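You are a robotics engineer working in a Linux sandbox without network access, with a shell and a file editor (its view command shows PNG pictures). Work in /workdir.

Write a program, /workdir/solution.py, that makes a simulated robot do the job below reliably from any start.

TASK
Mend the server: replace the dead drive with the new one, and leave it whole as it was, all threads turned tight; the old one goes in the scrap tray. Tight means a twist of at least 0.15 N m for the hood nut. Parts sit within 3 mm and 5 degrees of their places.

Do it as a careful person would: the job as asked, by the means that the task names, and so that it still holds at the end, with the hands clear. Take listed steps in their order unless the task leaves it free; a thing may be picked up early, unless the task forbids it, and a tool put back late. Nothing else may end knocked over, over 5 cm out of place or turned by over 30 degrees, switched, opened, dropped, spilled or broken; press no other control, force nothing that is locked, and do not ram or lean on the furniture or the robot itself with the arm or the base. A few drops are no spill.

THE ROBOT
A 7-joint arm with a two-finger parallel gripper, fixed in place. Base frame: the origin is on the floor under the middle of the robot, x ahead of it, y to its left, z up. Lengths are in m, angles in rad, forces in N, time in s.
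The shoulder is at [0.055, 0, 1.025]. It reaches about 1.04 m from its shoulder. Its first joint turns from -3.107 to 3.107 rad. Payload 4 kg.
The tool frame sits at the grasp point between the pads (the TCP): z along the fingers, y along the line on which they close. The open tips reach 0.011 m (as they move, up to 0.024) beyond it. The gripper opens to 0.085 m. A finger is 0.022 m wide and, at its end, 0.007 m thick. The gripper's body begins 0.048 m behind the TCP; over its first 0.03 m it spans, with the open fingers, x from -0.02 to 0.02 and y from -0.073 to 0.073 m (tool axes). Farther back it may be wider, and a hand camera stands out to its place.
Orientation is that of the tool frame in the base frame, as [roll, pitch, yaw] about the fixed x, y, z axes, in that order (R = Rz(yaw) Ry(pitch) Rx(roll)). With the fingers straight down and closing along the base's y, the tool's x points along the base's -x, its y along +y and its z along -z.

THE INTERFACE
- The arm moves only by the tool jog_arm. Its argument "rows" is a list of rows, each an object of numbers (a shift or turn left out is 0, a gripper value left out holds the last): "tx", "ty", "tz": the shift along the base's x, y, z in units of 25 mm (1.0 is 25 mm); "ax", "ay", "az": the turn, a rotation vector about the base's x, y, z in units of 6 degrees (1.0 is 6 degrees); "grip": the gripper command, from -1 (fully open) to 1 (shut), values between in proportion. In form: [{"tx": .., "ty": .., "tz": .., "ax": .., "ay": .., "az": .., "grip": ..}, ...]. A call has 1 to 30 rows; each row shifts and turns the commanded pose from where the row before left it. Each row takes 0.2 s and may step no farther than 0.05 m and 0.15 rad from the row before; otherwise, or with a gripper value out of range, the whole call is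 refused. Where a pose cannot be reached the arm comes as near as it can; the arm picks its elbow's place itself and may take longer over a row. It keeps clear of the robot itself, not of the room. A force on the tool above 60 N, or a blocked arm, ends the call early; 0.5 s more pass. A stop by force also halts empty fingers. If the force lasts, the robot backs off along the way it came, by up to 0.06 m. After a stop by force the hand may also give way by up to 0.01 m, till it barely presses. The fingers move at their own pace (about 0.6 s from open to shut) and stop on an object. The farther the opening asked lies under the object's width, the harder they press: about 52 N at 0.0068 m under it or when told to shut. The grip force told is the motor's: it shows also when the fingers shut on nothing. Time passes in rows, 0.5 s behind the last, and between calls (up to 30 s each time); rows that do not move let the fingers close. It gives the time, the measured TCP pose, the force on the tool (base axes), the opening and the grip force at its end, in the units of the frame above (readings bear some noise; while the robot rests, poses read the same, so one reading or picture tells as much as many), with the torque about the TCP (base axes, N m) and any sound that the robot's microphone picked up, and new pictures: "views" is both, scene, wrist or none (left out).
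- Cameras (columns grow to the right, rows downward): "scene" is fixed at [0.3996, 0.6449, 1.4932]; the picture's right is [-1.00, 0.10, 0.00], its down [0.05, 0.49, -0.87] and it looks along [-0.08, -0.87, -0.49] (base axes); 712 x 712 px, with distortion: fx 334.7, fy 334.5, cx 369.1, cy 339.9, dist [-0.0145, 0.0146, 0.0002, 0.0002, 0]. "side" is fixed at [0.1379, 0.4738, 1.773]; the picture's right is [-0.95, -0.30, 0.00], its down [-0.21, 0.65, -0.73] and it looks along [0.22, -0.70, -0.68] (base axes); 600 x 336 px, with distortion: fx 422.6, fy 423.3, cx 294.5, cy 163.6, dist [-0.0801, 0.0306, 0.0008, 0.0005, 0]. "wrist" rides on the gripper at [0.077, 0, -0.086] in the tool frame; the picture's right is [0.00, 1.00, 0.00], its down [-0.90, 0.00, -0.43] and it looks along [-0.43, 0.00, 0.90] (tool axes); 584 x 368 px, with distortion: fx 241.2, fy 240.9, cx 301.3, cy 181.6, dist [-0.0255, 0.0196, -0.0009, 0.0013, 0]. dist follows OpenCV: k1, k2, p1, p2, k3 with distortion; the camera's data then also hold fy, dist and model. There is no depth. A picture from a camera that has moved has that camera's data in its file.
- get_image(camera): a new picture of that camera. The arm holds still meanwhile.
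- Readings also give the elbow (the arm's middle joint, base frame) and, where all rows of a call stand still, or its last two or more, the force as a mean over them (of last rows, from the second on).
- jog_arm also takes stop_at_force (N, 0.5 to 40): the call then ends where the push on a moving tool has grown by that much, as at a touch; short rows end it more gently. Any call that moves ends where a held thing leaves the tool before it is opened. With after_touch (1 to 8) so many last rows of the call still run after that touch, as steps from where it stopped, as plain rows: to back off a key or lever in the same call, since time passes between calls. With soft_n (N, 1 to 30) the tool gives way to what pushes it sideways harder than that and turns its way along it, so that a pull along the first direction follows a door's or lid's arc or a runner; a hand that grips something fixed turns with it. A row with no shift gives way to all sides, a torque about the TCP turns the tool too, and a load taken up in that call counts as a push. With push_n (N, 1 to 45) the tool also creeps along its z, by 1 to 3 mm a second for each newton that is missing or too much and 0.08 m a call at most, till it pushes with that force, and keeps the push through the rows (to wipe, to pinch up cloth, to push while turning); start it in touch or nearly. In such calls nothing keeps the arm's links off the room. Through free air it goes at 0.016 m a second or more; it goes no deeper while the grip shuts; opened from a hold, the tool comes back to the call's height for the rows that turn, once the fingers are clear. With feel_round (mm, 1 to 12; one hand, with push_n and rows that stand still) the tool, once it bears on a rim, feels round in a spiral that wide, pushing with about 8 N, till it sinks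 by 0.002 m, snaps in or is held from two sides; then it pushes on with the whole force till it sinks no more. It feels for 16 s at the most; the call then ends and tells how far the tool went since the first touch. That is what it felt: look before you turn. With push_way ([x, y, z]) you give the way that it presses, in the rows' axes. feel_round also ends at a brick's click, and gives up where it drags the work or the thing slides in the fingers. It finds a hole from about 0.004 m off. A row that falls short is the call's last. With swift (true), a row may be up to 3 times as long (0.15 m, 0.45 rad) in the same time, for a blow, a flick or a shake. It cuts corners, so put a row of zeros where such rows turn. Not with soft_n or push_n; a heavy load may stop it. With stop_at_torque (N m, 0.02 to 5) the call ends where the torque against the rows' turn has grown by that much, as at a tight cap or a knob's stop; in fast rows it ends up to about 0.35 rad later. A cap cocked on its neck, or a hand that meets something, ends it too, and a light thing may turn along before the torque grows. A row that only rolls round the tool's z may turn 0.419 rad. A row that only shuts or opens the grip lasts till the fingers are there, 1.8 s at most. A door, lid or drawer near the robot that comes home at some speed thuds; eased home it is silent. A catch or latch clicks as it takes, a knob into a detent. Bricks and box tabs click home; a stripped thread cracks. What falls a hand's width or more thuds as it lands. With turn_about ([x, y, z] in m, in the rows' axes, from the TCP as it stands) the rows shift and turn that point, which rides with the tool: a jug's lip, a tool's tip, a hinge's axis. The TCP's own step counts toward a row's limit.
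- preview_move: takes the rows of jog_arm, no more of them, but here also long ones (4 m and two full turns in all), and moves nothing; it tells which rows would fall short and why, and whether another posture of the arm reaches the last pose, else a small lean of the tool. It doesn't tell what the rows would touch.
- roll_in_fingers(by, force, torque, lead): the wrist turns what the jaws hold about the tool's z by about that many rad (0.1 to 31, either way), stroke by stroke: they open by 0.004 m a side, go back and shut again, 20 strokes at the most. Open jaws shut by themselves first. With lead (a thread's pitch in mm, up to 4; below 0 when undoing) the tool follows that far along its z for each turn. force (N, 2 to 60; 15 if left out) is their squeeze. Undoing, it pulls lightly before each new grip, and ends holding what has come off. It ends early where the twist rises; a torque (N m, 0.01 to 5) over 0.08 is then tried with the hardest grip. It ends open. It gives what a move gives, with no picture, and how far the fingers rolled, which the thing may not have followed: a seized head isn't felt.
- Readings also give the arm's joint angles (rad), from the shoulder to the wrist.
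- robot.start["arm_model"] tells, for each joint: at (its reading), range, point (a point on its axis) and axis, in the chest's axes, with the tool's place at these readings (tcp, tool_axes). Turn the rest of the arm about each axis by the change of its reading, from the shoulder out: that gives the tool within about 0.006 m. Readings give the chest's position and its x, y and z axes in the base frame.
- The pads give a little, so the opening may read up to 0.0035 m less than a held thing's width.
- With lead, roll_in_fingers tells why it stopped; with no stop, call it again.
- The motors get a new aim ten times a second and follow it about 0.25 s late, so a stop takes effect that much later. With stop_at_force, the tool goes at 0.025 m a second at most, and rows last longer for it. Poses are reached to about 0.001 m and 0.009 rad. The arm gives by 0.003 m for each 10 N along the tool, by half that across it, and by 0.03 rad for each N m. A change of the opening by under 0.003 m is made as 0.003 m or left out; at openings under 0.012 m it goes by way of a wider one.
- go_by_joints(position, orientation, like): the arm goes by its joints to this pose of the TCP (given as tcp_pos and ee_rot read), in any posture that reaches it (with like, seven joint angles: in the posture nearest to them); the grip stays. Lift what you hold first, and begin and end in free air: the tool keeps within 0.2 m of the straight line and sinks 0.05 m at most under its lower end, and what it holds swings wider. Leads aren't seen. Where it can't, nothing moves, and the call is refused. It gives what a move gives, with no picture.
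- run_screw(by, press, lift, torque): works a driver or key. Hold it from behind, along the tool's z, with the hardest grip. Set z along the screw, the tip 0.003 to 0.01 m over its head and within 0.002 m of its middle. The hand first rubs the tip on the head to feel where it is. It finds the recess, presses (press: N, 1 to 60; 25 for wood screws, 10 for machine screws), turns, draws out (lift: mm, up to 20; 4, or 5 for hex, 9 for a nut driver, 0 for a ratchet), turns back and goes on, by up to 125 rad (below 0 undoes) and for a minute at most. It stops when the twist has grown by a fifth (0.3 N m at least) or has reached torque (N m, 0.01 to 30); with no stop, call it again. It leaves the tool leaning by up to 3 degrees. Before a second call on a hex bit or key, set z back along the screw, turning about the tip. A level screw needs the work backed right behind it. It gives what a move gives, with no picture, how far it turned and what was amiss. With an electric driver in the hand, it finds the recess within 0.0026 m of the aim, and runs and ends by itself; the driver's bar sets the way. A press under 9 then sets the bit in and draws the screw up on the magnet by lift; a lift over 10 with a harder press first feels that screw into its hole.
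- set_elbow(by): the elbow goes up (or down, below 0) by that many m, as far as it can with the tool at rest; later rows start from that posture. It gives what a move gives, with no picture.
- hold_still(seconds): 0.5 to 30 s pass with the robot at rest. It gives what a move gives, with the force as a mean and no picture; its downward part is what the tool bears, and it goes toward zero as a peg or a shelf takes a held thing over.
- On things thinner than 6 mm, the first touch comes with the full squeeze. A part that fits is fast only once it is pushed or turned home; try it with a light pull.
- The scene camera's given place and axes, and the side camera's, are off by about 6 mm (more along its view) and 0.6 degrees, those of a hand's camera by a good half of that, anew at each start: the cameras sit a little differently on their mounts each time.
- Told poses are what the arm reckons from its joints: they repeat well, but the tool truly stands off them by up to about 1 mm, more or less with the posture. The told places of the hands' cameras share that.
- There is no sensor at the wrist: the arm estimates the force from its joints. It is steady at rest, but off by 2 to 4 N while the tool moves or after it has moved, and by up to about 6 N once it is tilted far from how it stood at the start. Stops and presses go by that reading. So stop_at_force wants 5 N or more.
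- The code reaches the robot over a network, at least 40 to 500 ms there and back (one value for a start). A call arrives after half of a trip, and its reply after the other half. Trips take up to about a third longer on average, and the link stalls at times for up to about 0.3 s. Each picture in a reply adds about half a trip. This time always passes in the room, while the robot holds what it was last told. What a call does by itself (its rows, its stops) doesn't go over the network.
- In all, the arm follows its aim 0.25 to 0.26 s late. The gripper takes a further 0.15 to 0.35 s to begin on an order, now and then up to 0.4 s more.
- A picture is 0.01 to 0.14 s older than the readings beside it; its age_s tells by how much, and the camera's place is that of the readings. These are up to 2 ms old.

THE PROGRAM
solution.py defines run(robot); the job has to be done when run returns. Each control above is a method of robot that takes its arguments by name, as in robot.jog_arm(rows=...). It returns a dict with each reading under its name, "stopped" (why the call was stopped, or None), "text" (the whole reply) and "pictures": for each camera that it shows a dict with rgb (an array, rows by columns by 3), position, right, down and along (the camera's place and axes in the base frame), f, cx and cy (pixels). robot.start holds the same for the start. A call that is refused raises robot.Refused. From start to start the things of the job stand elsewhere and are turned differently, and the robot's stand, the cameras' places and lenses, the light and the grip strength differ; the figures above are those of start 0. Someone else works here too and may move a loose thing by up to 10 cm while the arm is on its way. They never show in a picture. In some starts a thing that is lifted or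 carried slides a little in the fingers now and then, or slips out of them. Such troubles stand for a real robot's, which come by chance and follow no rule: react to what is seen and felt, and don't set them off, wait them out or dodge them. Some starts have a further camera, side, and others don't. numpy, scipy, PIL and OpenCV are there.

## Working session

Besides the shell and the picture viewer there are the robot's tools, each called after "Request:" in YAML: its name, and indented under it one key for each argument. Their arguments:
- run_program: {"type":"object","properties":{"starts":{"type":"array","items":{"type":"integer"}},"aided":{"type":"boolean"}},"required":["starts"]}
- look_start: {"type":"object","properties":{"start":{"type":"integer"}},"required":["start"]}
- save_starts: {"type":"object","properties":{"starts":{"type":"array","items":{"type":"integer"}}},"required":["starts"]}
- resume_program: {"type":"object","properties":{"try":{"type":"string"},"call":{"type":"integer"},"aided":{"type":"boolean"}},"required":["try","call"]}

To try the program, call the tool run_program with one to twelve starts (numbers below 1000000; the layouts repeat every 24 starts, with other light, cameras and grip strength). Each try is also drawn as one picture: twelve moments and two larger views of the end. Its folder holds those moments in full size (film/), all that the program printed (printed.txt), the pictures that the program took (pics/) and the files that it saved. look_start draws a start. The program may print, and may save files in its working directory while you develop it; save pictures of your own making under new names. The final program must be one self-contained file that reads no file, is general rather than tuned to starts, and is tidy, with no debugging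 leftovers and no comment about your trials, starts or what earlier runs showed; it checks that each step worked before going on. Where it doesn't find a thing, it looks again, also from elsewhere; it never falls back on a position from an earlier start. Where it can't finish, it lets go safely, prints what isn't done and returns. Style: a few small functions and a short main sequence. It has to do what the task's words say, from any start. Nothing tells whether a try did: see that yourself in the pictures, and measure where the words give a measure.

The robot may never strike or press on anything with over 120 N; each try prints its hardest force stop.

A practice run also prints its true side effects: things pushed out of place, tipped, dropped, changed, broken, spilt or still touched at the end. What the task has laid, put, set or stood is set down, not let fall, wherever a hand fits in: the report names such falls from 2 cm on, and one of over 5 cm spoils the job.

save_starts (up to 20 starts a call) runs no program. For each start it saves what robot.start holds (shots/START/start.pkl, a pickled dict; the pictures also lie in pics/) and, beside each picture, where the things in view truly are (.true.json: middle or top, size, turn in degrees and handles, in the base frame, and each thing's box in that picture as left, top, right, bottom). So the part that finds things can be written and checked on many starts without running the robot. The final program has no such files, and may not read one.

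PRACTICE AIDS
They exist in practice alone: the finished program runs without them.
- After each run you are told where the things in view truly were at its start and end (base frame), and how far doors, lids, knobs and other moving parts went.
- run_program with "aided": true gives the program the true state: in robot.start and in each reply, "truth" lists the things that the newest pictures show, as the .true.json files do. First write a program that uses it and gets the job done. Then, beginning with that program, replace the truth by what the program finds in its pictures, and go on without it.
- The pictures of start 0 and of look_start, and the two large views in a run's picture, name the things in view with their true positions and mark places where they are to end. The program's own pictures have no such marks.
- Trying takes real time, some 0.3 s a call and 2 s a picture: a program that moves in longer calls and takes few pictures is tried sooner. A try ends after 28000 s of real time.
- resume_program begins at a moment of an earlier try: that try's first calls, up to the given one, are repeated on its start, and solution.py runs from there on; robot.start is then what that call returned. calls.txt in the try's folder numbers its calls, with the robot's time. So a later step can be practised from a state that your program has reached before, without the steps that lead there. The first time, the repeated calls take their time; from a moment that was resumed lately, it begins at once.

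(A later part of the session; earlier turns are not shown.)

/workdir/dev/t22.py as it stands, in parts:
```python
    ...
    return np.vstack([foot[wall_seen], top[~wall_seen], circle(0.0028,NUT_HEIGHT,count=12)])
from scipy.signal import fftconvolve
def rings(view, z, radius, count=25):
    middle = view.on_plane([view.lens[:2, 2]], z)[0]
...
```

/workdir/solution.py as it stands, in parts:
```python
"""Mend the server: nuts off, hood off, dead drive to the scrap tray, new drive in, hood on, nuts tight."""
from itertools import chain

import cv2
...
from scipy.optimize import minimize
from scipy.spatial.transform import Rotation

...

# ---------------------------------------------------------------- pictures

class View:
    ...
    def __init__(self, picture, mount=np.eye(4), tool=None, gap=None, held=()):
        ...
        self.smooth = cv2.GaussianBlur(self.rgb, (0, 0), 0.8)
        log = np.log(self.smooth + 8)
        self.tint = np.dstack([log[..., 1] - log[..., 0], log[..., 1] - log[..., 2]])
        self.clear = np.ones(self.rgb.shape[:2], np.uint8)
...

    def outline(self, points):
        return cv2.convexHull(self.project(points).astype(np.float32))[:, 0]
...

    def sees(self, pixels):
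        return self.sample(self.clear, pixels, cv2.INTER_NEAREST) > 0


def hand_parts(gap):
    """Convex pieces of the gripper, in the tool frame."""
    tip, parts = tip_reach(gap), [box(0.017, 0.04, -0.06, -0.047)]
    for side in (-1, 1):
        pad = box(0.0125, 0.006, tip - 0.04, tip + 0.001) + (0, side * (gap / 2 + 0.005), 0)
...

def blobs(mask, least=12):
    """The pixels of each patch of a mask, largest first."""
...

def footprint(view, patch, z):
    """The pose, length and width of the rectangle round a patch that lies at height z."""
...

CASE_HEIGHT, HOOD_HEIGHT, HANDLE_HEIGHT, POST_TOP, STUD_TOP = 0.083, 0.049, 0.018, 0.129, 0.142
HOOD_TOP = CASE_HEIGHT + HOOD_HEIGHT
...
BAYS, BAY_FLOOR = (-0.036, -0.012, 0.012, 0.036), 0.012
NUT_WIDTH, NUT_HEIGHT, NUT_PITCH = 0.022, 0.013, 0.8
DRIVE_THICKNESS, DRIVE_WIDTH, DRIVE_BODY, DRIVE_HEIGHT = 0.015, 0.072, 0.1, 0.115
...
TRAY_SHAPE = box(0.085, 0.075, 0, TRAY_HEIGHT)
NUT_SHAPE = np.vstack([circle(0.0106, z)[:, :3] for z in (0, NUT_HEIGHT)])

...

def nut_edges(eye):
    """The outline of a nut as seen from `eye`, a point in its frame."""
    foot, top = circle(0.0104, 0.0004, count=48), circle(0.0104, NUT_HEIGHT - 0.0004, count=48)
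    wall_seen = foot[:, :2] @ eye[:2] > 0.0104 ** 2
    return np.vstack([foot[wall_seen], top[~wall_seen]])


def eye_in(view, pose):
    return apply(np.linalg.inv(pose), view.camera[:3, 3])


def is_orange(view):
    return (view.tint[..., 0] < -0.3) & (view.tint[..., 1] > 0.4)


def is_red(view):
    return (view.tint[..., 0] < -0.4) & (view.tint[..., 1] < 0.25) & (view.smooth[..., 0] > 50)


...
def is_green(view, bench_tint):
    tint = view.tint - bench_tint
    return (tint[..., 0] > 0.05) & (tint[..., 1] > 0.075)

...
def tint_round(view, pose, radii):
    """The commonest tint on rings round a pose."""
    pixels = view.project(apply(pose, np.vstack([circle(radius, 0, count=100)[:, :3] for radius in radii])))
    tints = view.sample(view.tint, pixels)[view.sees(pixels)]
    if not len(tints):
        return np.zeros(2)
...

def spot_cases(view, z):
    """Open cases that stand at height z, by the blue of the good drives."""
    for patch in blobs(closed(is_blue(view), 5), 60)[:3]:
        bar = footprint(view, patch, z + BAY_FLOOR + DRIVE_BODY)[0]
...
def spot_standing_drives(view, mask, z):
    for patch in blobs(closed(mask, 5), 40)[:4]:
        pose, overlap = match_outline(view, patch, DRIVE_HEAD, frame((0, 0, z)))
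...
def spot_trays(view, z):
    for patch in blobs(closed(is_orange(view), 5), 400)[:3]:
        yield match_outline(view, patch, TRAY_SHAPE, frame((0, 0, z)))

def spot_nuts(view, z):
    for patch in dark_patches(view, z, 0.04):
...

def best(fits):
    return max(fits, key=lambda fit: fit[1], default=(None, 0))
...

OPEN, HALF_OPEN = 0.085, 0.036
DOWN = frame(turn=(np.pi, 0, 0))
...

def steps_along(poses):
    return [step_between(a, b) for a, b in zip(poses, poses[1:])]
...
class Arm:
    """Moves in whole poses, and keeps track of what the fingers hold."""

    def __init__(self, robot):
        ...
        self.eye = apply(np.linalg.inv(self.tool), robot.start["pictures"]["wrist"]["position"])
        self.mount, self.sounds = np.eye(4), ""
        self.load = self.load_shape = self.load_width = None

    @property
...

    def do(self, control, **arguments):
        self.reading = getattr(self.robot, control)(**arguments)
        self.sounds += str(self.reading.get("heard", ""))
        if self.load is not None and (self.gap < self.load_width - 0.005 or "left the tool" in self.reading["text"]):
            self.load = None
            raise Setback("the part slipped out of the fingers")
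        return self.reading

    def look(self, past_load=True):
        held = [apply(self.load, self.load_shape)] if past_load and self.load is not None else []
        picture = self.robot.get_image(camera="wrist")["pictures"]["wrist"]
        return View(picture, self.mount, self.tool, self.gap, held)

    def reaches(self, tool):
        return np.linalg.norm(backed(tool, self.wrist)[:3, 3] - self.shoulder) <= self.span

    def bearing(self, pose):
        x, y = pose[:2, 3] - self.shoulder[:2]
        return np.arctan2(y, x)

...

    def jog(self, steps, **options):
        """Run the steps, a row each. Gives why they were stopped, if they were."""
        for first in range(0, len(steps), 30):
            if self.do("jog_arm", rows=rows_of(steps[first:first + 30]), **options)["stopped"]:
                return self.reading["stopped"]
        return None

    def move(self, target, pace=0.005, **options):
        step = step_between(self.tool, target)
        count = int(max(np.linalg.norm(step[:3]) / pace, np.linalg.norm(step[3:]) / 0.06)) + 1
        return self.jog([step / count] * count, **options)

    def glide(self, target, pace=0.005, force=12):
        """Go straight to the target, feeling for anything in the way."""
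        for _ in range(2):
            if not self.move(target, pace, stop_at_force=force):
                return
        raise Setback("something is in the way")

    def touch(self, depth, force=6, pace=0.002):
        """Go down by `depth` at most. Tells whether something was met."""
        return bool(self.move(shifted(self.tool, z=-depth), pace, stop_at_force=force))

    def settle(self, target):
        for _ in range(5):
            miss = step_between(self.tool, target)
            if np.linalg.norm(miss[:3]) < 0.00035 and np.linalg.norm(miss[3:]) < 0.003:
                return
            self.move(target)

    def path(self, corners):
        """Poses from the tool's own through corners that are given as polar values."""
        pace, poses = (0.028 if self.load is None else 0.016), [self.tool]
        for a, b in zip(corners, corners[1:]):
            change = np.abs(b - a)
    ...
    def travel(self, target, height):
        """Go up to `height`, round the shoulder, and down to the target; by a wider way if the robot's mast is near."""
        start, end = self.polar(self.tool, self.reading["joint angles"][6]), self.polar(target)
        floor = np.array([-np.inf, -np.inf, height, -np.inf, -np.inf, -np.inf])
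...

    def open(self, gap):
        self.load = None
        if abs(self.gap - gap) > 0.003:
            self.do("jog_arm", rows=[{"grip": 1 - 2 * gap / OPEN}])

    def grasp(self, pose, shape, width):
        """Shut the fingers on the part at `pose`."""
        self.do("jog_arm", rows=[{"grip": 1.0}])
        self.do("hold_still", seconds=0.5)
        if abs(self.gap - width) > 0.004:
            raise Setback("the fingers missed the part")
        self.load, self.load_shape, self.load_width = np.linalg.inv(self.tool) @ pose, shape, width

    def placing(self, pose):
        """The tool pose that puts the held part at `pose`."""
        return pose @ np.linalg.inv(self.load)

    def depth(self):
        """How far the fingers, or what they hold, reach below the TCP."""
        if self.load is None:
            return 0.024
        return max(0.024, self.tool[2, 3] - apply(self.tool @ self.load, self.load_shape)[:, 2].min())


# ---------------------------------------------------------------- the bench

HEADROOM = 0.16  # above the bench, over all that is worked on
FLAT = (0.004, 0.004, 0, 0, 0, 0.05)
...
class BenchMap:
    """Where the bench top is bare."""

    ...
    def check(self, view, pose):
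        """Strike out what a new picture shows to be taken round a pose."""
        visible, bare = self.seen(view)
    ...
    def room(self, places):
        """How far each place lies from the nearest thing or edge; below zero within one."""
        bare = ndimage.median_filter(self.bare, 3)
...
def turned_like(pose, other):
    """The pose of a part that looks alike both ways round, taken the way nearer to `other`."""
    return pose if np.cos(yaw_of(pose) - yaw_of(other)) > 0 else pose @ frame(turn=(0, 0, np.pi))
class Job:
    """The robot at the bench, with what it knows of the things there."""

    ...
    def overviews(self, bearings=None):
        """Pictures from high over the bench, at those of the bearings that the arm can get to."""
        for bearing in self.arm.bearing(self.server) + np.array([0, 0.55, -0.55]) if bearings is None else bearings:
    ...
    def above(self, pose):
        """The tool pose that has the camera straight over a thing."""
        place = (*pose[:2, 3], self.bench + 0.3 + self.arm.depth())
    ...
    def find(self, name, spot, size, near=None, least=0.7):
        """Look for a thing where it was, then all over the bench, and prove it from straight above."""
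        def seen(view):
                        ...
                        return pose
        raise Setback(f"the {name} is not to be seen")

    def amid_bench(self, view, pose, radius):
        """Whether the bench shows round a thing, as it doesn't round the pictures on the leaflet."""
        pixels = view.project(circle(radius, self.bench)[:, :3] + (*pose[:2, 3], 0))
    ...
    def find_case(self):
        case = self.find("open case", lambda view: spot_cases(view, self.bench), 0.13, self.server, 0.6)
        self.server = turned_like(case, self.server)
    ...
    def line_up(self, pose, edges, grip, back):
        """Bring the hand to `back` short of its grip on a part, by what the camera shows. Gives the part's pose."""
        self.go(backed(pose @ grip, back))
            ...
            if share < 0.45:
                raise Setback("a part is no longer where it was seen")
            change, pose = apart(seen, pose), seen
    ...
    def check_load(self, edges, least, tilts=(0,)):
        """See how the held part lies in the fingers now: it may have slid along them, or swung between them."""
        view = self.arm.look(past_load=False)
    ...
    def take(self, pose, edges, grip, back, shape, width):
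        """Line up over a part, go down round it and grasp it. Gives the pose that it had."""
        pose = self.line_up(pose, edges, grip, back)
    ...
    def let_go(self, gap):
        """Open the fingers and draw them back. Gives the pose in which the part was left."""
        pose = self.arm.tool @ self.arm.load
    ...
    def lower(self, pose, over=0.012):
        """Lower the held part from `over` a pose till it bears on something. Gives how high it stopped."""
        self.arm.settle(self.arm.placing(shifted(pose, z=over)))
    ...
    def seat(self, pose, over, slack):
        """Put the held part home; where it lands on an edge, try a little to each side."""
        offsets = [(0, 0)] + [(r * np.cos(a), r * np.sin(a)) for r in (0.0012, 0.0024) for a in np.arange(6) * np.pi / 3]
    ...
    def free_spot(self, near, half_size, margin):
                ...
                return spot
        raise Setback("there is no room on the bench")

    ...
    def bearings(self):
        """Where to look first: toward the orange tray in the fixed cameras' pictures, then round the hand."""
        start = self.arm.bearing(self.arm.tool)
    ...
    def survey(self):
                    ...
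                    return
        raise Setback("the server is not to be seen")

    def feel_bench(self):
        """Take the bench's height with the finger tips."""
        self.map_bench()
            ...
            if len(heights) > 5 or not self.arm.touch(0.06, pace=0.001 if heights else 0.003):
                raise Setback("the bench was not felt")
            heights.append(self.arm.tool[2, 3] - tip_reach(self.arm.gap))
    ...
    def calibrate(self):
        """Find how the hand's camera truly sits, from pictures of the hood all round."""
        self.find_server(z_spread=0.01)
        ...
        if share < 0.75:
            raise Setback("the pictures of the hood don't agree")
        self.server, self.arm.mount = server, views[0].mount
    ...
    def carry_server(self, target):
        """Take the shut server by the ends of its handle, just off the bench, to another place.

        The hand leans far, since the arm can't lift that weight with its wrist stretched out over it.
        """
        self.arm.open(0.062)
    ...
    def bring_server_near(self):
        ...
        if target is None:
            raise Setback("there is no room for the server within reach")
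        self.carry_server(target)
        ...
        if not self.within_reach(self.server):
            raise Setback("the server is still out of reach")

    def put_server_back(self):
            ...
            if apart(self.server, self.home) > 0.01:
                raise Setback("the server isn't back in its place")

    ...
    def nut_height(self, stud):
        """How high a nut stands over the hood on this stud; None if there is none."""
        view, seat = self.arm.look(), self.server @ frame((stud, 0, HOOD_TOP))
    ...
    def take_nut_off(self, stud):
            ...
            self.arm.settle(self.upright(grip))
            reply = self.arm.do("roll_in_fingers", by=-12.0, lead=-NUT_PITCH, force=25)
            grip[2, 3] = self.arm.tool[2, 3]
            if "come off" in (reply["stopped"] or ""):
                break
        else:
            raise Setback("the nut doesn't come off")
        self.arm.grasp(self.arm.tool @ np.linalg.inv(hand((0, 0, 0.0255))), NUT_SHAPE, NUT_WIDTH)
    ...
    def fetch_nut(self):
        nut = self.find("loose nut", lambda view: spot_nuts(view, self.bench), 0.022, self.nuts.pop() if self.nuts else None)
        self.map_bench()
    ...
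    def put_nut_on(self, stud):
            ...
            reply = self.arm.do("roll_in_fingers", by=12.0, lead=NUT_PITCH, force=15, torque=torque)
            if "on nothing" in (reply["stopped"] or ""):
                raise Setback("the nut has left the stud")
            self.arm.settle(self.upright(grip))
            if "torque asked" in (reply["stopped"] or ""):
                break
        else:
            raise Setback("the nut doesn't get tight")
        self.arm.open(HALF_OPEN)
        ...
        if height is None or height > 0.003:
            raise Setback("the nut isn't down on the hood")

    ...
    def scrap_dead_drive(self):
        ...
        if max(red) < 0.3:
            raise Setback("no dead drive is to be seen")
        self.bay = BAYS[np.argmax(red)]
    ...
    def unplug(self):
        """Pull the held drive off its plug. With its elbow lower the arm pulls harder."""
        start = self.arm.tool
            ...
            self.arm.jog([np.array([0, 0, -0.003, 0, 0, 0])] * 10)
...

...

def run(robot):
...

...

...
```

View /workdir/pics/a.jpg

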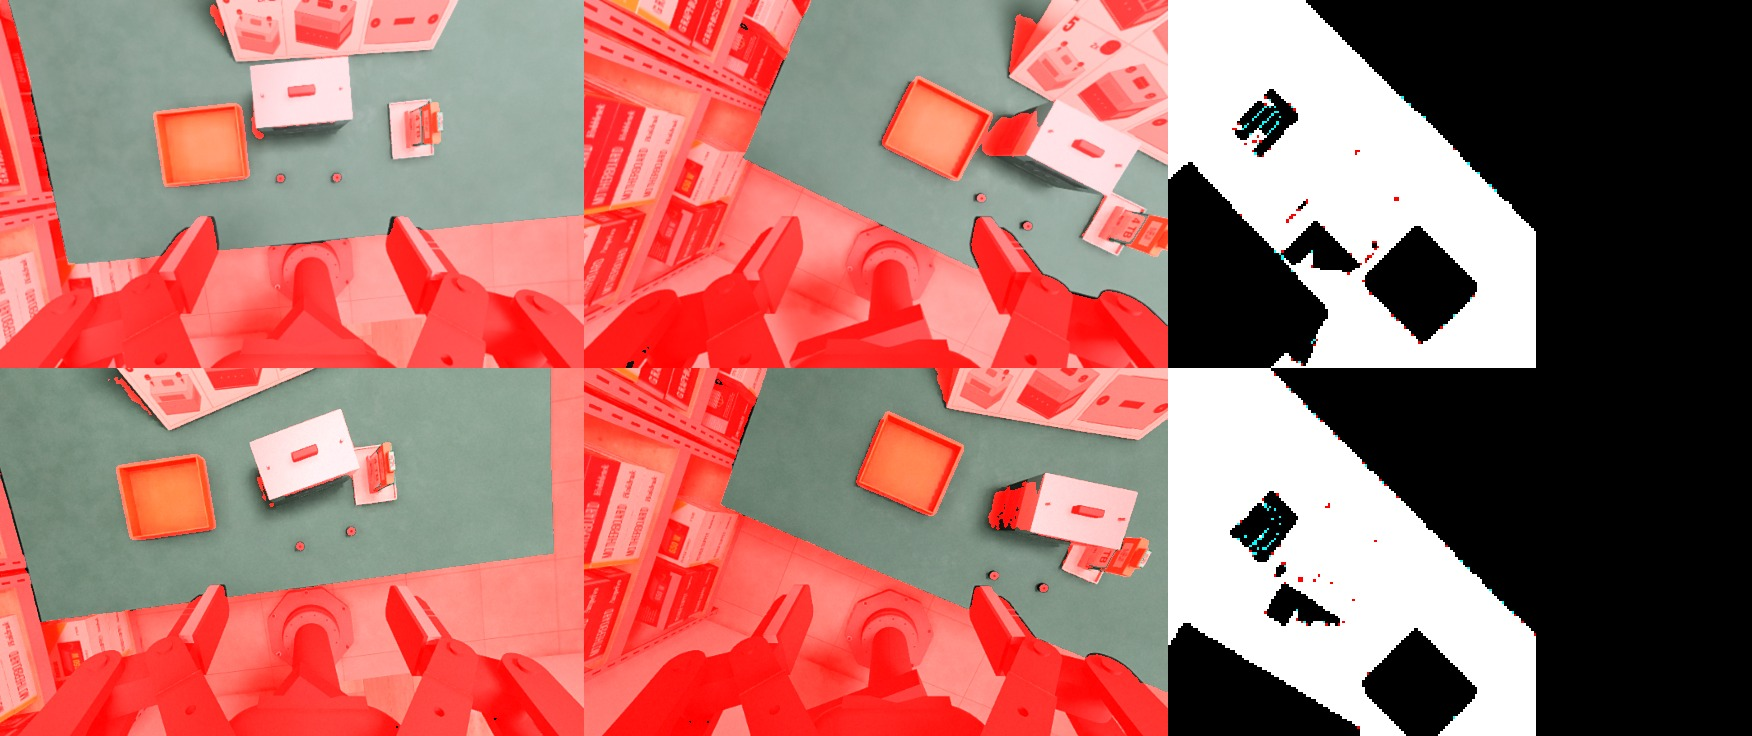

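```bash
cd /workdir && cat > dev/t26.py <<'EOF'
exec(open('/workdir/dev/util.py').read())
T=[]
for run,ns in (('020_33',(304,307)),):
  tint=tint_of(run)
  for n in ns:
    v=recview(run,n); t=truth(run,n,'new drive')[0]; P=level((*t['centre'][:2],0.744),np.radians(t['yaw']))
    p=v.project(apply(P,[(0,0,0.1)]))[0].astype(int); m=is_green(v,tint)
    im=v.rgb[:,:,::-1].astype(np.uint8).copy(); im2=im.copy(); im2[m]=(255,0,255)
    for i in (im,im2): T.append(cv2.resize(i[p[1]-45:p[1]+45,p[0]-45:p[0]+45],None,fx=4,fy=4,interpolation=0))
    px=v.project(apply(P,[(0,0.028,0.1),(0,-0.028,0.1)]))[None]; print(v.sample(v.smooth,px),v.sample(v.tint,px)-tint,tint)
    for patch in blobs(closed(m,5),40)[:4]:
        pose,o=match_outline(v,patch,DRIVE_HEAD,frame((0,0,0.744))); print(len(patch),o,pose[:2,3]-P[:2,3])
    print(fit_edges([v],DRIVE_EDGES,P,(0.005, 0.005, 0.003, 0, 0, 0.2), (5, 3, 2, 2))[1])
grid(T,4)
EOF
rm -f pics/a.jpg; python3 dev/t26.py
```

```text
[[[144.8536  205.75974 153.72115]
  [121.49231 178.3494  128.79117]]] [[[0.22075585 0.17656517]
  [0.24933282 0.20671538]]] [0.11463901 0.10244445]
196 0.7716186252771619 [0.00135509 0.0008057 ]
115 0.22012578616352202 [ 0.29156101 -0.36408545]
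0.5588235294117647
[[[164.68385 213.66687 167.73555]
  [153.07236 208.15775 158.23642]]] [[[0.13507383 0.12975168]
  [0.17952216 0.16015318]]] [0.11463901 0.10244445]
303 0.2501861504095309 [0.00174421 0.03173064]
288 0.22875354107648727 [ 0.0000071  -0.02579743]
1.0
```

View /workdir/pics/a.jpg

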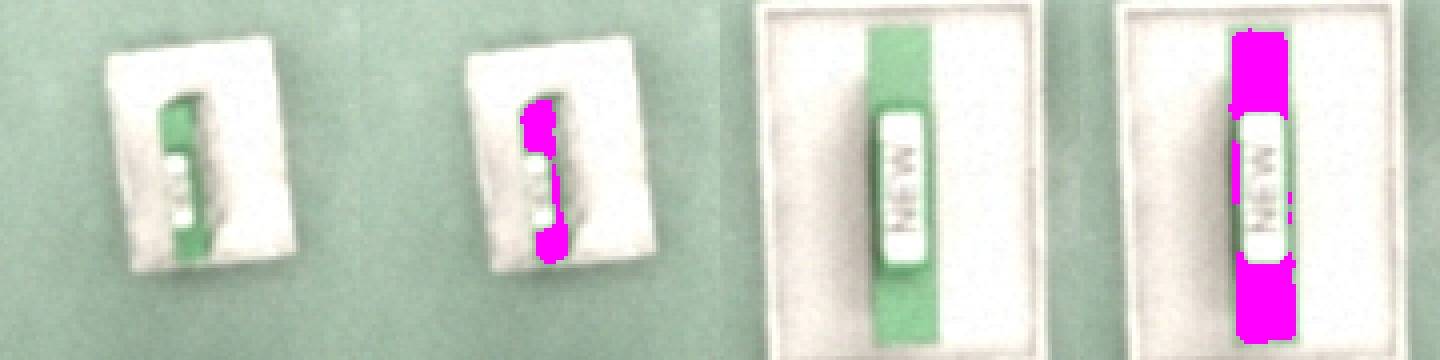

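```bash
cd /workdir && rm -rf dev_v2 && cp -r dev dev_v2 && cat > /tmp/fix2.py <<'EOF'
exec(open('/workdir/dev/ed.py').read())
# ---- geometry / view
sub('geo','from itertools import chain\n','from collections import namedtuple\nfrom itertools import chain, product\n')
sub('geo','from scipy.spatial','from scipy.signal import fftconvolve\nfrom scipy.spatial')
between('view','def blobs','def footprint','''def blobs(mask, least=12, gap=0):
    """The pixels of each patch of a mask, largest first; pieces up to `gap` pixels apart count as one."""
    labels = ndimage.label(ndimage.maximum_filter(mask, gap + 1))[0] * mask
    patches = [np.argwhere(labels[part] == i + 1)[:, ::-1] + (part[1].start, part[0].start)
               for i, part in enumerate(ndimage.find_objects(labels))]
    return sorted((patch for patch in patches if len(patch) >= least), key=len, reverse=True)


def dark_patches(view, z, width):
    """Patches darker than their surroundings, up to `width` wide at height z."""
    size = view.span(width, z) | 1
    around = cv2.morphologyEx(view.grey, cv2.MORPH_CLOSE, cv2.getStructuringElement(cv2.MORPH_ELLIPSE, (size, size)))
    return [patch for share in (0.55, 0.75) for patch in blobs((view.grey < share * around) & (view.clear > 0))]


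def rings(view, z, radius, cell=0.0015):
    """The middles of level circles of this radius at height z, the clearest first."""
    x, y = np.mgrid[-0.4:0.4:cell, -0.4:0.4:cell]
    points = view.on_plane([view.lens[:2, 2]], z)[0] + np.dstack([x, y, 0 * x])
    pixels = view.project(points)
    along_x, along_y = np.gradient(np.log(view.sample(view.smooth, pixels) + 8), axis=(0, 1))
    slopes = ((along_x + 1j * along_y) ** 2).sum(axis=2) * view.sees(pixels)
    spokes = np.add.outer(np.arange(-10, 11), 1j * np.arange(-10, 11))
    ring = np.exp(-(np.abs(spokes) - radius / cell) ** 2 - 2j * np.angle(spokes))
    score = fftconvolve(slopes / (np.abs(slopes) + 0.002), ring / np.abs(ring).sum(), "same").real
    peaks = (score == ndimage.maximum_filter(score, 9)) & (score > 0.5)
    return points[peaks][np.argsort(-score[peaks])]


''')
sub('view','''        log = np.log(self.smooth + 8)
''','''        self.grey, log = self.smooth.mean(axis=2), np.log(self.smooth + 8)
''')
sub('view','''    def outline(self, points):''','''    def span(self, length, z):
        """How many pixels a length covers at height z under the camera."""
        return int(length * self.lens[0, 0] / max(self.camera[2, 3] - z, 0.05))

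    def outline(self, points):''')
sub('view','''    def sees(self, pixels):
        return self.sample(self.clear, pixels, cv2.INTER_NEAREST) > 0
''','''    def sees(self, pixels):
        return self.sample(self.clear, pixels, cv2.INTER_NEAREST) > 0

    def read(self, image, points):
        """The image's values at those of the points that are in sight."""
        pixels = self.project(points)
        return self.sample(np.float32(image), pixels)[self.sees(pixels)]
''')
# ---- parts
between('parts','def nut_edges','def eye_in','''def nut_edges(eye):
    """The outline of a nut as seen from `eye`, a point in its frame."""
    foot, top = circle(NUT_RADIUS, 0.0004, count=48), circle(NUT_RADIUS, NUT_HEIGHT - 0.0004, count=48)
    wall_seen = foot[:, :2] @ eye[:2] > NUT_RADIUS ** 2
    return np.vstack([foot[wall_seen], top[~wall_seen]])


# `edges` gives what shows of a held part from a point in its frame; `room` is what it needs round it on the bench.
Part = namedtuple("Part", "name shape edges room")
SERVER = Part("server", SERVER_SHAPE, lambda eye: SERVER_EDGES, 0.012)
HOOD = Part("hood", HOOD_SHAPE, lambda eye: HOOD_EDGES, 0.035)
NUT = Part("nut", NUT_SHAPE, nut_edges, 0.045)
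DEAD_DRIVE = Part("dead drive", DRIVE_SHAPE, face_edges, 0.045)
NEW_DRIVE = Part("new drive", DRIVE_SHAPE, face_edges, 0.045)
TRAY = Part("scrap tray", TRAY_SHAPE, None, None)


''')
sub('parts','NUT_WIDTH, NUT_HEIGHT, NUT_PITCH = 0.022, 0.013, 0.8','NUT_RADIUS, NUT_HEIGHT, NUT_PITCH = 0.0106, 0.013, 0.8')
sub('parts','circle(0.0106, z)','circle(NUT_RADIUS, z)')
sub('parts','''    return (tint[..., 0] > 0.05) & (tint[..., 1] > 0.075)''','''    return ndimage.binary_opening((tint[..., 0] > 0.05) & (tint[..., 1] > 0.075), np.ones((2, 2)))''')
between('parts','    pixels = view.project(apply(pose, np.vstack([circle(radius','    if not len(tints)','''    tints = view.read(view.tint, apply(pose, np.vstack([circle(radius, 0, count=100)[:, :3] for radius in radii])))
''')
sub('parts','blobs(closed(is_blue(view), 5), 60)','blobs(is_blue(view), 60, 4)')
sub('parts','blobs(closed(mask, 5), 40)[:4]','blobs(mask, 40, view.span(0.035, z + DRIVE_HEIGHT))[:4]')
sub('parts','blobs(closed(is_orange(view), 5), 400)','blobs(is_orange(view), 400, 4)')
between('parts','def spot_nuts','def best','''def spot_nuts(view, z, where):
    """Nuts that lie flat at height z, at places that `where` allows."""
    guesses = [frame((x, y, z)) for x, y, _ in rings(view, z + NUT_HEIGHT, NUT_RADIUS)]
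    for guess in [guess for guess in guesses[:40] if where(guess)][:6]:
        edges = np.vstack([nut_edges(eye_in(view, guess)), circle(0.0028, NUT_HEIGHT, count=12)])
        yield best(fit_edges([view], edges, shifted(guess, x, y), (0.002, 0.002, 0, 0, 0, 0), (3, 2, 2))
                   for x, y in product((0, -0.004, 0.004), repeat=2))


''')
# ---- arm
sub('arm','OPEN, HALF_OPEN = 0.085, 0.036','OPEN, PLAY = 0.085, 0.016')
sub('arm','''def steps_along''','''def stepped(pose, step):
    return frame(pose[:3, 3] + step[:3], step[3:]) @ frame(turn=turn_of(pose))


def steps_along''')
sub('arm','''    """Moves in whole poses, and keeps track of what the fingers hold."""''','''    """Moves in whole poses, and keeps track of the pose that it aims at and of what the fingers hold."""''')
sub('arm','''        self.mount, self.sounds = np.eye(4), ""
        self.load = self.load_shape = self.load_width = None
''','''        self.aim, self.mount, self.sounds = self.tool, np.eye(4), ""
        self.part = self.load = self.width = None
''')
between('arm','    def do(self','    def reaches','''    def do(self, control, **arguments):
        try:
            self.reading = getattr(self.robot, control)(**arguments)
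        except self.robot.Refused as refusal:
            raise Setback(str(refusal))
        self.sounds += str(self.reading.get("heard", ""))
        if self.reading["stopped"] or control in ("roll_in_fingers", "set_elbow"):
            self.aim = self.tool
        if self.part and (self.gap < self.width - 0.005 or "left the tool" in self.reading["text"]):
            part, self.part = self.part, None
            raise Setback(f"the {part.name} slipped out of the fingers")
        return self.reading["stopped"] or ""

    def look(self, past_load=True):
        held = [apply(self.load, self.part.shape)] if past_load and self.part else []
        picture = self.robot.get_image(camera="wrist")["pictures"]["wrist"]
        return View(picture, self.mount, self.tool, self.gap, held)

''')
between('arm','    def jog(self','    def path','''    def jog(self, steps, **options):
        """Run the steps, a row each. Gives why they were stopped, if they were."""
        for first in range(0, len(steps), 30):
            for step in steps[first:first + 30]:
                self.aim = stepped(self.aim, step)
            stopped = self.do("jog_arm", rows=rows_of(steps[first:first + 30]), **options)
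            if stopped:
                return stopped
        miss = step_between(self.aim, self.tool)
        if np.linalg.norm(miss[:3]) < 0.002 and np.linalg.norm(miss[3:]) < 0.02:
            self.aim = stepped(self.aim, 0.25 * miss)
        return ""

    def move(self, target, pace=0.005, **options):
        start, step = self.aim, step_between(self.aim, target)
        count = int(max(np.linalg.norm(step[:3]) / pace, np.linalg.norm(step[3:]) / 0.06)) + 1
        stopped = self.jog([step / count] * count, **options)
        if stopped and "row's line" in self.reading["text"]:
            gone = step_between(start, self.tool)[:3] @ step[:3] / max(step[:3] @ step[:3], 1e-12)
            self.aim = stepped(start, gone * step)
        return stopped

    def glide(self, target, pace=0.005, force=12):
        """Go straight to the target, feeling for anything in the way."""
        for _ in range(2):
            if not self.move(target, pace, stop_at_force=force):
                return
        raise Setback("something is in the way")

    def touch(self, depth, force=6, pace=0.002):
        """Go down by `depth` at most. Tells whether something was met."""
        return bool(self.move(shifted(self.aim, z=-depth), pace, stop_at_force=force))

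''')
sub('arm','pace, poses = (0.028 if self.load is None else 0.016), [self.tool]','pace, poses = (0.016 if self.part else 0.028), [self.aim]')
sub('arm','self.polar(self.tool, self.reading["joint angles"][6])','self.polar(self.aim, self.reading["joint angles"][6])')
between('arm','    def open(self',None,'''    def open(self, gap):
        self.part, gap = None, min(gap, OPEN)
        if abs(self.gap - gap) > 0.003:
            self.do("jog_arm", rows=[{"grip": 1 - 2 * gap / OPEN}])

    def grasp(self, part, pose, width):
        """Shut the fingers on the part at `pose`, which is `width` wide between them."""
        self.do("jog_arm", rows=[{"grip": 1.0}])
        self.do("hold_still", seconds=0.5)
        if abs(self.gap - width) > 0.004:
            self.open(max(width, self.gap) + PLAY)
            raise Setback(f"the fingers missed the {part.name}")
        self.part, self.load, self.width = part, np.linalg.inv(self.tool) @ pose, width

    @property
    def held(self):
        """The held part's pose."""
        return self.tool @ self.load

    def placing(self, pose):
        """The tool pose that puts the held part at `pose`."""
        return pose @ np.linalg.inv(self.load)

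    def depth(self, tool):
        """How far the fingers, or what they hold, reach below the TCP in this pose."""
        return max(0.024, tool[2, 3] - apply(tool @ self.load, self.part.shape)[:, 2].min()) if self.part else 0.024
''')
EOF
python3 /tmp/fix2.py && cat > dev/job.py <<'EOF'


# ---------------------------------------------------------------- finding things

HEADROOM = 0.16  # above the bench, over all that is worked on
FLAT = (0.004, 0.004, 0, 0, 0, 0.05)


class BenchMap:
    """Where the bench top is bare."""

    CELL = 0.005

    def __init__(self, views, z, tint):
        x, y = np.mgrid[-1:1:self.CELL, -1:1:self.CELL]
        self.points, self.tint = np.dstack([x, y, np.full(x.shape, z)]), tint
        self.bare = np.any([np.logical_and(*self.seen(view)) for view in views], axis=0)

    def seen(self, view):
        pixels = view.project(self.points)
        bare = ndimage.binary_erosion(ndimage.median_filter(is_bench(view, self.tint), 3), iterations=3, border_value=1)
        return view.sees(pixels), view.sample(np.uint8(bare), pixels) > 0

    def under(self, pose, shape, margin=0.0):
        half = np.abs(shape[:, :2]).max(axis=0) + margin
        return (np.abs(apply(np.linalg.inv(pose), self.points)[..., :2]) < half).all(axis=2)

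    def check(self, view, pose, shape):
        """Strike out what a new picture shows to be taken round a pose."""
        visible, bare = self.seen(view)
        self.bare &= bare | ~visible | ~self.under(pose, shape, 0.02)

    def room(self, places):
        """How far each place lies from the nearest thing or edge; below zero within one."""
        distance = ndimage.distance_transform_edt(self.bare) - ndimage.distance_transform_edt(~self.bare)
        cells = (np.moveaxis(np.asarray(places)[..., :2], -1, 0) + 1) / self.CELL
        return ndimage.map_coordinates(distance, cells, order=1, mode="nearest") * self.CELL

    def spots(self, pose, shape, margin):
        """Poses on the bench, turned like `pose`, where a shape has room; the nearest first."""
        places = self.points[self.bare][::3]
        room = self.room(places[:, None] + ground_plan(shape) @ pose[:3, :3].T).min(axis=1)
        cost = np.linalg.norm(places[:, :2] - pose[:2, 3], axis=1) + 10 * np.maximum(margin - room, 0)
        return (level(places[i], yaw_of(pose)) for i in np.argsort(cost) if room[i] > margin / 3)


def ground_plan(shape):
    """A grid of points under a shape."""
    return np.array([(x, y, 0) for x, y in product(*np.linspace(shape.min(axis=0), shape.max(axis=0), 9).T[:2])])


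def turned_like(pose, other):
    """The pose of a part that looks alike both ways round, taken the way nearer to `other`."""
    return pose if pose[:3, 0] @ other[:3, 0] > 0 else pose @ frame(turn=(0, 0, np.pi))


class Lookout:
    """The robot at the bench, with what it knows of the things there."""

    def __init__(self, robot):
        self.arm = Arm(robot)
        self.bench = 0.75
        self.tint = self.map = self.server = None
        self.places = {}

    def go(self, target):
        depth = max(self.arm.depth(self.arm.tool), self.arm.depth(target))
        self.arm.travel(target, self.bench + HEADROOM + depth)

    def look_from(self, tool):
        self.go(self.arm.leaned(tool))
        if not self.arm.part:
            self.arm.open(OPEN)
        return self.arm.look()

    def overviews(self, bearings=None):
        """Pictures from high over the bench, at those of the bearings that the arm can get to."""
        for bearing in self.arm.bearing(self.server) + np.array([0, 0.55, -0.55]) if bearings is None else bearings:
            for radius, height in ((0.48, 0.43), (0.58, 0.32)):
                try:
                    view = self.look_from(self.arm.unpolar((bearing, radius, self.bench + height, 0, -0.35, 0)))
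                except OutOfReach:
                    continue
                yield view
                break

    def above(self, pose):
        """The tool pose that has the camera straight over a thing."""
        place = (*pose[:2, 3], self.bench + 0.3 + self.arm.depth(self.arm.tool))
        return hand(place, self.arm.bearing(pose), 0.35) @ frame(-self.arm.eye)

    def amid_bench(self, view, pose, radius):
        """Whether the bench shows round a thing, as it doesn't round the pictures on the leaflet."""
        bare = view.read(is_bench(view, self.tint), circle(radius, self.bench)[:, :3] + (*pose[:2, 3], 0))
        return bare.sum() > 0.3 * len(bare) and apart(pose, self.server) < 0.7

    def find(self, name, spot, size, near=None, least=0.7):
        """Look for a thing where it was, then all over the bench, and prove it from straight above."""
        def seen(view):
            return sorted((fit for fit in spot(view) if self.amid_bench(view, fit[0], size)), key=lambda fit: -fit[1])

        first = [] if near is None else [self.look_from(self.above(near))]
        for view in chain(first, self.overviews()):
            for rough, share in seen(view)[:3]:
                if share > least and view in first and apart(rough, near) < 0.03:
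                    return rough
                if share > 0.6 * least:
                    pose, share = best(seen(self.look_from(self.above(rough))))
                    if share > least:
                        return pose
        raise Setback(f"the {name} is not to be seen")

    def find_part(self, part, spot, size, least=0.7):
        """Find a part, which keeps the way round that it was last known to have."""
        last = self.places.get(part.name)
        pose = self.find(part.name, spot, size, last, least)
        self.places[part.name] = turned_like(pose, self.server if last is None else last)
        return self.places[part.name]

    def find_server(self, z_spread=0.0):
        hood = self.find("server", lambda view: spot_hoods(view, self.bench + CASE_HEIGHT, z_spread), 0.13, self.server)
        self.server = turned_like(level((*hood[:2, 3], self.bench), yaw_of(hood)), self.server)

    def find_case(self):
        case = self.find("open case", lambda view: spot_cases(view, self.bench), 0.13, self.server, 0.6)
        self.server = turned_like(case, self.server)

    def find_tray(self):
        return self.find_part(TRAY, lambda view: spot_trays(view, self.bench), 0.13, 0.85)

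    def find_hood(self):
        def hoods(view):
            return chain(spot_hoods(view, self.bench), spot_hoods(view, self.bench + CASE_HEIGHT))

        self.places.setdefault(HOOD.name, self.server)
        return self.find_part(HOOD, hoods, 0.13)

    def find_new_drive(self):
        def drives(view):
            return spot_standing_drives(view, is_green(view, self.tint), self.bench + HOLDER_FLOOR)

        return self.find_part(NEW_DRIVE, drives, 0.1, 0.8)

    def find_nut(self):
        def nuts(view):
            return spot_nuts(view, self.bench, lambda pose: self.amid_bench(view, pose, 0.022))

        return self.find("loose nut", nuts, 0.022, least=0.72)

    def map_bench(self):
        self.map = BenchMap(list(self.overviews()), self.bench, self.tint)
        self.map.bare &= ~self.map.under(self.server, SERVER_SHAPE)

    def free_spot(self, near, shape, margin):
        for spot in self.map.spots(near, shape, margin):
            if 0.3 < self.arm.polar(spot @ DOWN)[1] < 0.64:
                return spot
        raise Setback("there is no room on the bench")

    def bearings(self):
        """Where to look first: toward the orange tray in the fixed cameras' pictures, then round the hand."""
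        start = self.arm.bearing(self.arm.tool)
        for name, picture in self.arm.robot.start["pictures"].items():
            view = View(picture)
            for patch in blobs(is_orange(view), 100)[:2] if name != "wrist" else []:
                place = frame(view.on_plane([patch.mean(axis=0)], self.bench)[0])
                if apart(place, frame(self.arm.shoulder)) < 1 and abs(self.arm.bearing(place) - start) < 1.8:
                    yield self.arm.bearing(place)
        yield from np.clip(start + np.array([0, -0.6, 0.6, -1.2, 1.2]), -2.8, 2.8)

    def survey(self):
        for glimpse in self.overviews(self.bearings()):
            hood, _ = best(spot_servers(glimpse))
            for view in [] if hood is None else self.overviews([self.arm.bearing(hood)]):
                hood, _ = best(spot_servers(view))
                if hood is not None:
                    facing = level((0, 0, 0), self.arm.bearing(hood) - np.pi / 2)
                    self.server = turned_like(shifted(hood, z=-CASE_HEIGHT), facing)
                    self.bench, self.tint = self.server[2, 3], tint_round(view, self.server, (0.15, 0.2, 0.25, 0.3))
                    return
        raise Setback("the server is not to be seen")

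    def calibrate(self):
        """Find how the hand's camera truly sits, from pictures of the hood all round."""
        self.find_server(z_spread=0.01)
        stands = [(0, 0, 0.13, 0), (-0.01, 0, 0.06, 0), (-0.05, -0.02, 0.06, 1), (0, -0.02, 0.13, 1),
                  (0.05, -0.02, 0.06, 1), (0.01, 0, 0.06, 2), (0, 0, 0.13, 2)]
        views = [self.look_from(self.server @ hand((x, y, HOOD_TOP + z), quarter * np.pi / 2))
                 for x, y, z, quarter in stands]
        server, share = fit_edges(views, SERVER_EDGES, self.server, (0.01, 0.01, 0, 0, 0, 0.05),
                                  (16, 12, 8, 5, 3, 2, 2, 2), (0.004, 0.004, 0.004, 0.008, 0.008, 0.008))
        if share < 0.75:
            raise Setback("the pictures of the hood don't agree")
        self.server, self.arm.mount = server, views[0].mount


# ---------------------------------------------------------------- handling things


class Handler(Lookout):
    """Takes parts up and puts them down."""

    def handier(self, grips, *poses):
        """The grip that spins the wrist least at these poses of a part."""
        return min(grips, key=lambda grip: max(self.arm.spin(pose @ grip) for pose in poses))

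    def roomiest(self, pose, height):
        """The grip from above that keeps fingers, knuckles and camera farthest from other things."""
        hand_points = [(0.09, 0, -0.08), (0, -0.05, -0.04), (0, 0.05, -0.04), (0, -0.03, 0), (0, 0.03, 0)]
        grips = [hand((0, 0, height), heading) for heading in np.arange(12) * np.pi / 6]
        grips = [grip for grip in grips if self.arm.spin(pose @ grip) < 2.2]
        room = np.minimum(self.map.room([apply(pose @ grip, hand_points) for grip in grips]), 0.04).sum(axis=1)
        return grips[np.argmax(room - [0.003 * self.arm.spin(pose @ grip) for grip in grips])]

    def feel_bench(self):
        """Take the bench's height with the finger tips."""
        self.map_bench()
        spot = self.free_spot(self.server, box(0.04, 0.04, 0, 0), 0.035)
        self.arm.open(0.036)
        self.go(spot @ self.roomiest(spot, 0.05))
        heights = []
        while len(heights) < 2 or abs(heights[-1] - heights[-2]) > 0.001:
            if len(heights) > 5 or not self.arm.touch(0.06, pace=0.001 if heights else 0.003):
                raise Setback("the bench was not felt")
            heights.append(self.arm.tool[2, 3] - tip_reach(self.arm.gap))
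            self.arm.move(shifted(self.arm.tool, z=0.008))
        self.bench = self.server[2, 3] = heights[-1]

    def line_up(self, pose, edges, grip, back):
        """Bring the hand to `back` short of its grip on a part, by what the camera shows. Gives the part's pose."""
        self.go(backed(pose @ grip, back))
        for _ in range(3):
            seen, share = fit_edges([self.arm.look()], edges, pose, FLAT)
            if share < 0.45:
                raise Setback("a part is no longer where it was seen")
            change, pose = apart(seen, pose), seen
            self.arm.move(backed(pose @ grip, back))
            if change < 0.0015:
                break
        return pose

    def take(self, part, pose, edges, grip, width, back=0.035):
        """Line up over a part, go down round it and grasp it. Gives the pose that it had."""
        self.arm.open(width + PLAY)
        pose = self.line_up(pose, edges, grip, back)
        self.arm.glide(pose @ grip, 0.003, 8)
        self.arm.grasp(part, pose, width)
        return pose

    def lift(self, to, force=15):
        """Lift the held part straight up, till it is this high over the bench."""
        by = self.bench + to + self.arm.depth(self.arm.tool) - self.arm.tool[2, 3]
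        self.arm.glide(shifted(self.arm.aim, z=max(by, 0)), 0.004, force)

    def check_load(self):
        """See how the held part lies in the fingers now: it may have slid along them, or swung between them."""
        arm, view = self.arm, self.arm.look(past_load=False)
        edges = arm.part.edges(eye_in(view, arm.held))
        in_tool = np.hstack([apply(arm.load, edges[:, :3]), edges[:, 3:] @ arm.load[:3, :3].T])
        spread, swings, least = (0.003, 0.001, 0.003, 0.01, 0.04, 0.01), np.linspace(-0.16, 0.16, 9), 0.8
        if arm.part is NUT:
            spread, swings, least = (0.0003, 0, 0.003, 0, 0, 0), [0], 0.5
        moved, share = best(fit_edges([view], in_tool, arm.tool @ frame((0, 0, z), (0, swing, 0)), spread, (5, 3, 2, 2))
                            for z in (0, -0.003, 0.003, 0.006, 0.009) for swing in swings)
        if share > least:
            arm.load = np.linalg.inv(arm.tool) @ moved @ arm.load

    def lower(self, pose, over):
        """Lower the held part from `over` a pose till it bears on something. Gives how high it stopped."""
        self.arm.move(self.arm.placing(shifted(pose, z=over)))
        for _ in range(2):
            self.arm.touch(over + 0.012)
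            over = self.arm.held[2, 3] - pose[2, 3]
            if over < 0.002:
                break
        if over < -0.009:
            raise Setback(f"nothing was felt under the {self.arm.part.name}")
        return over

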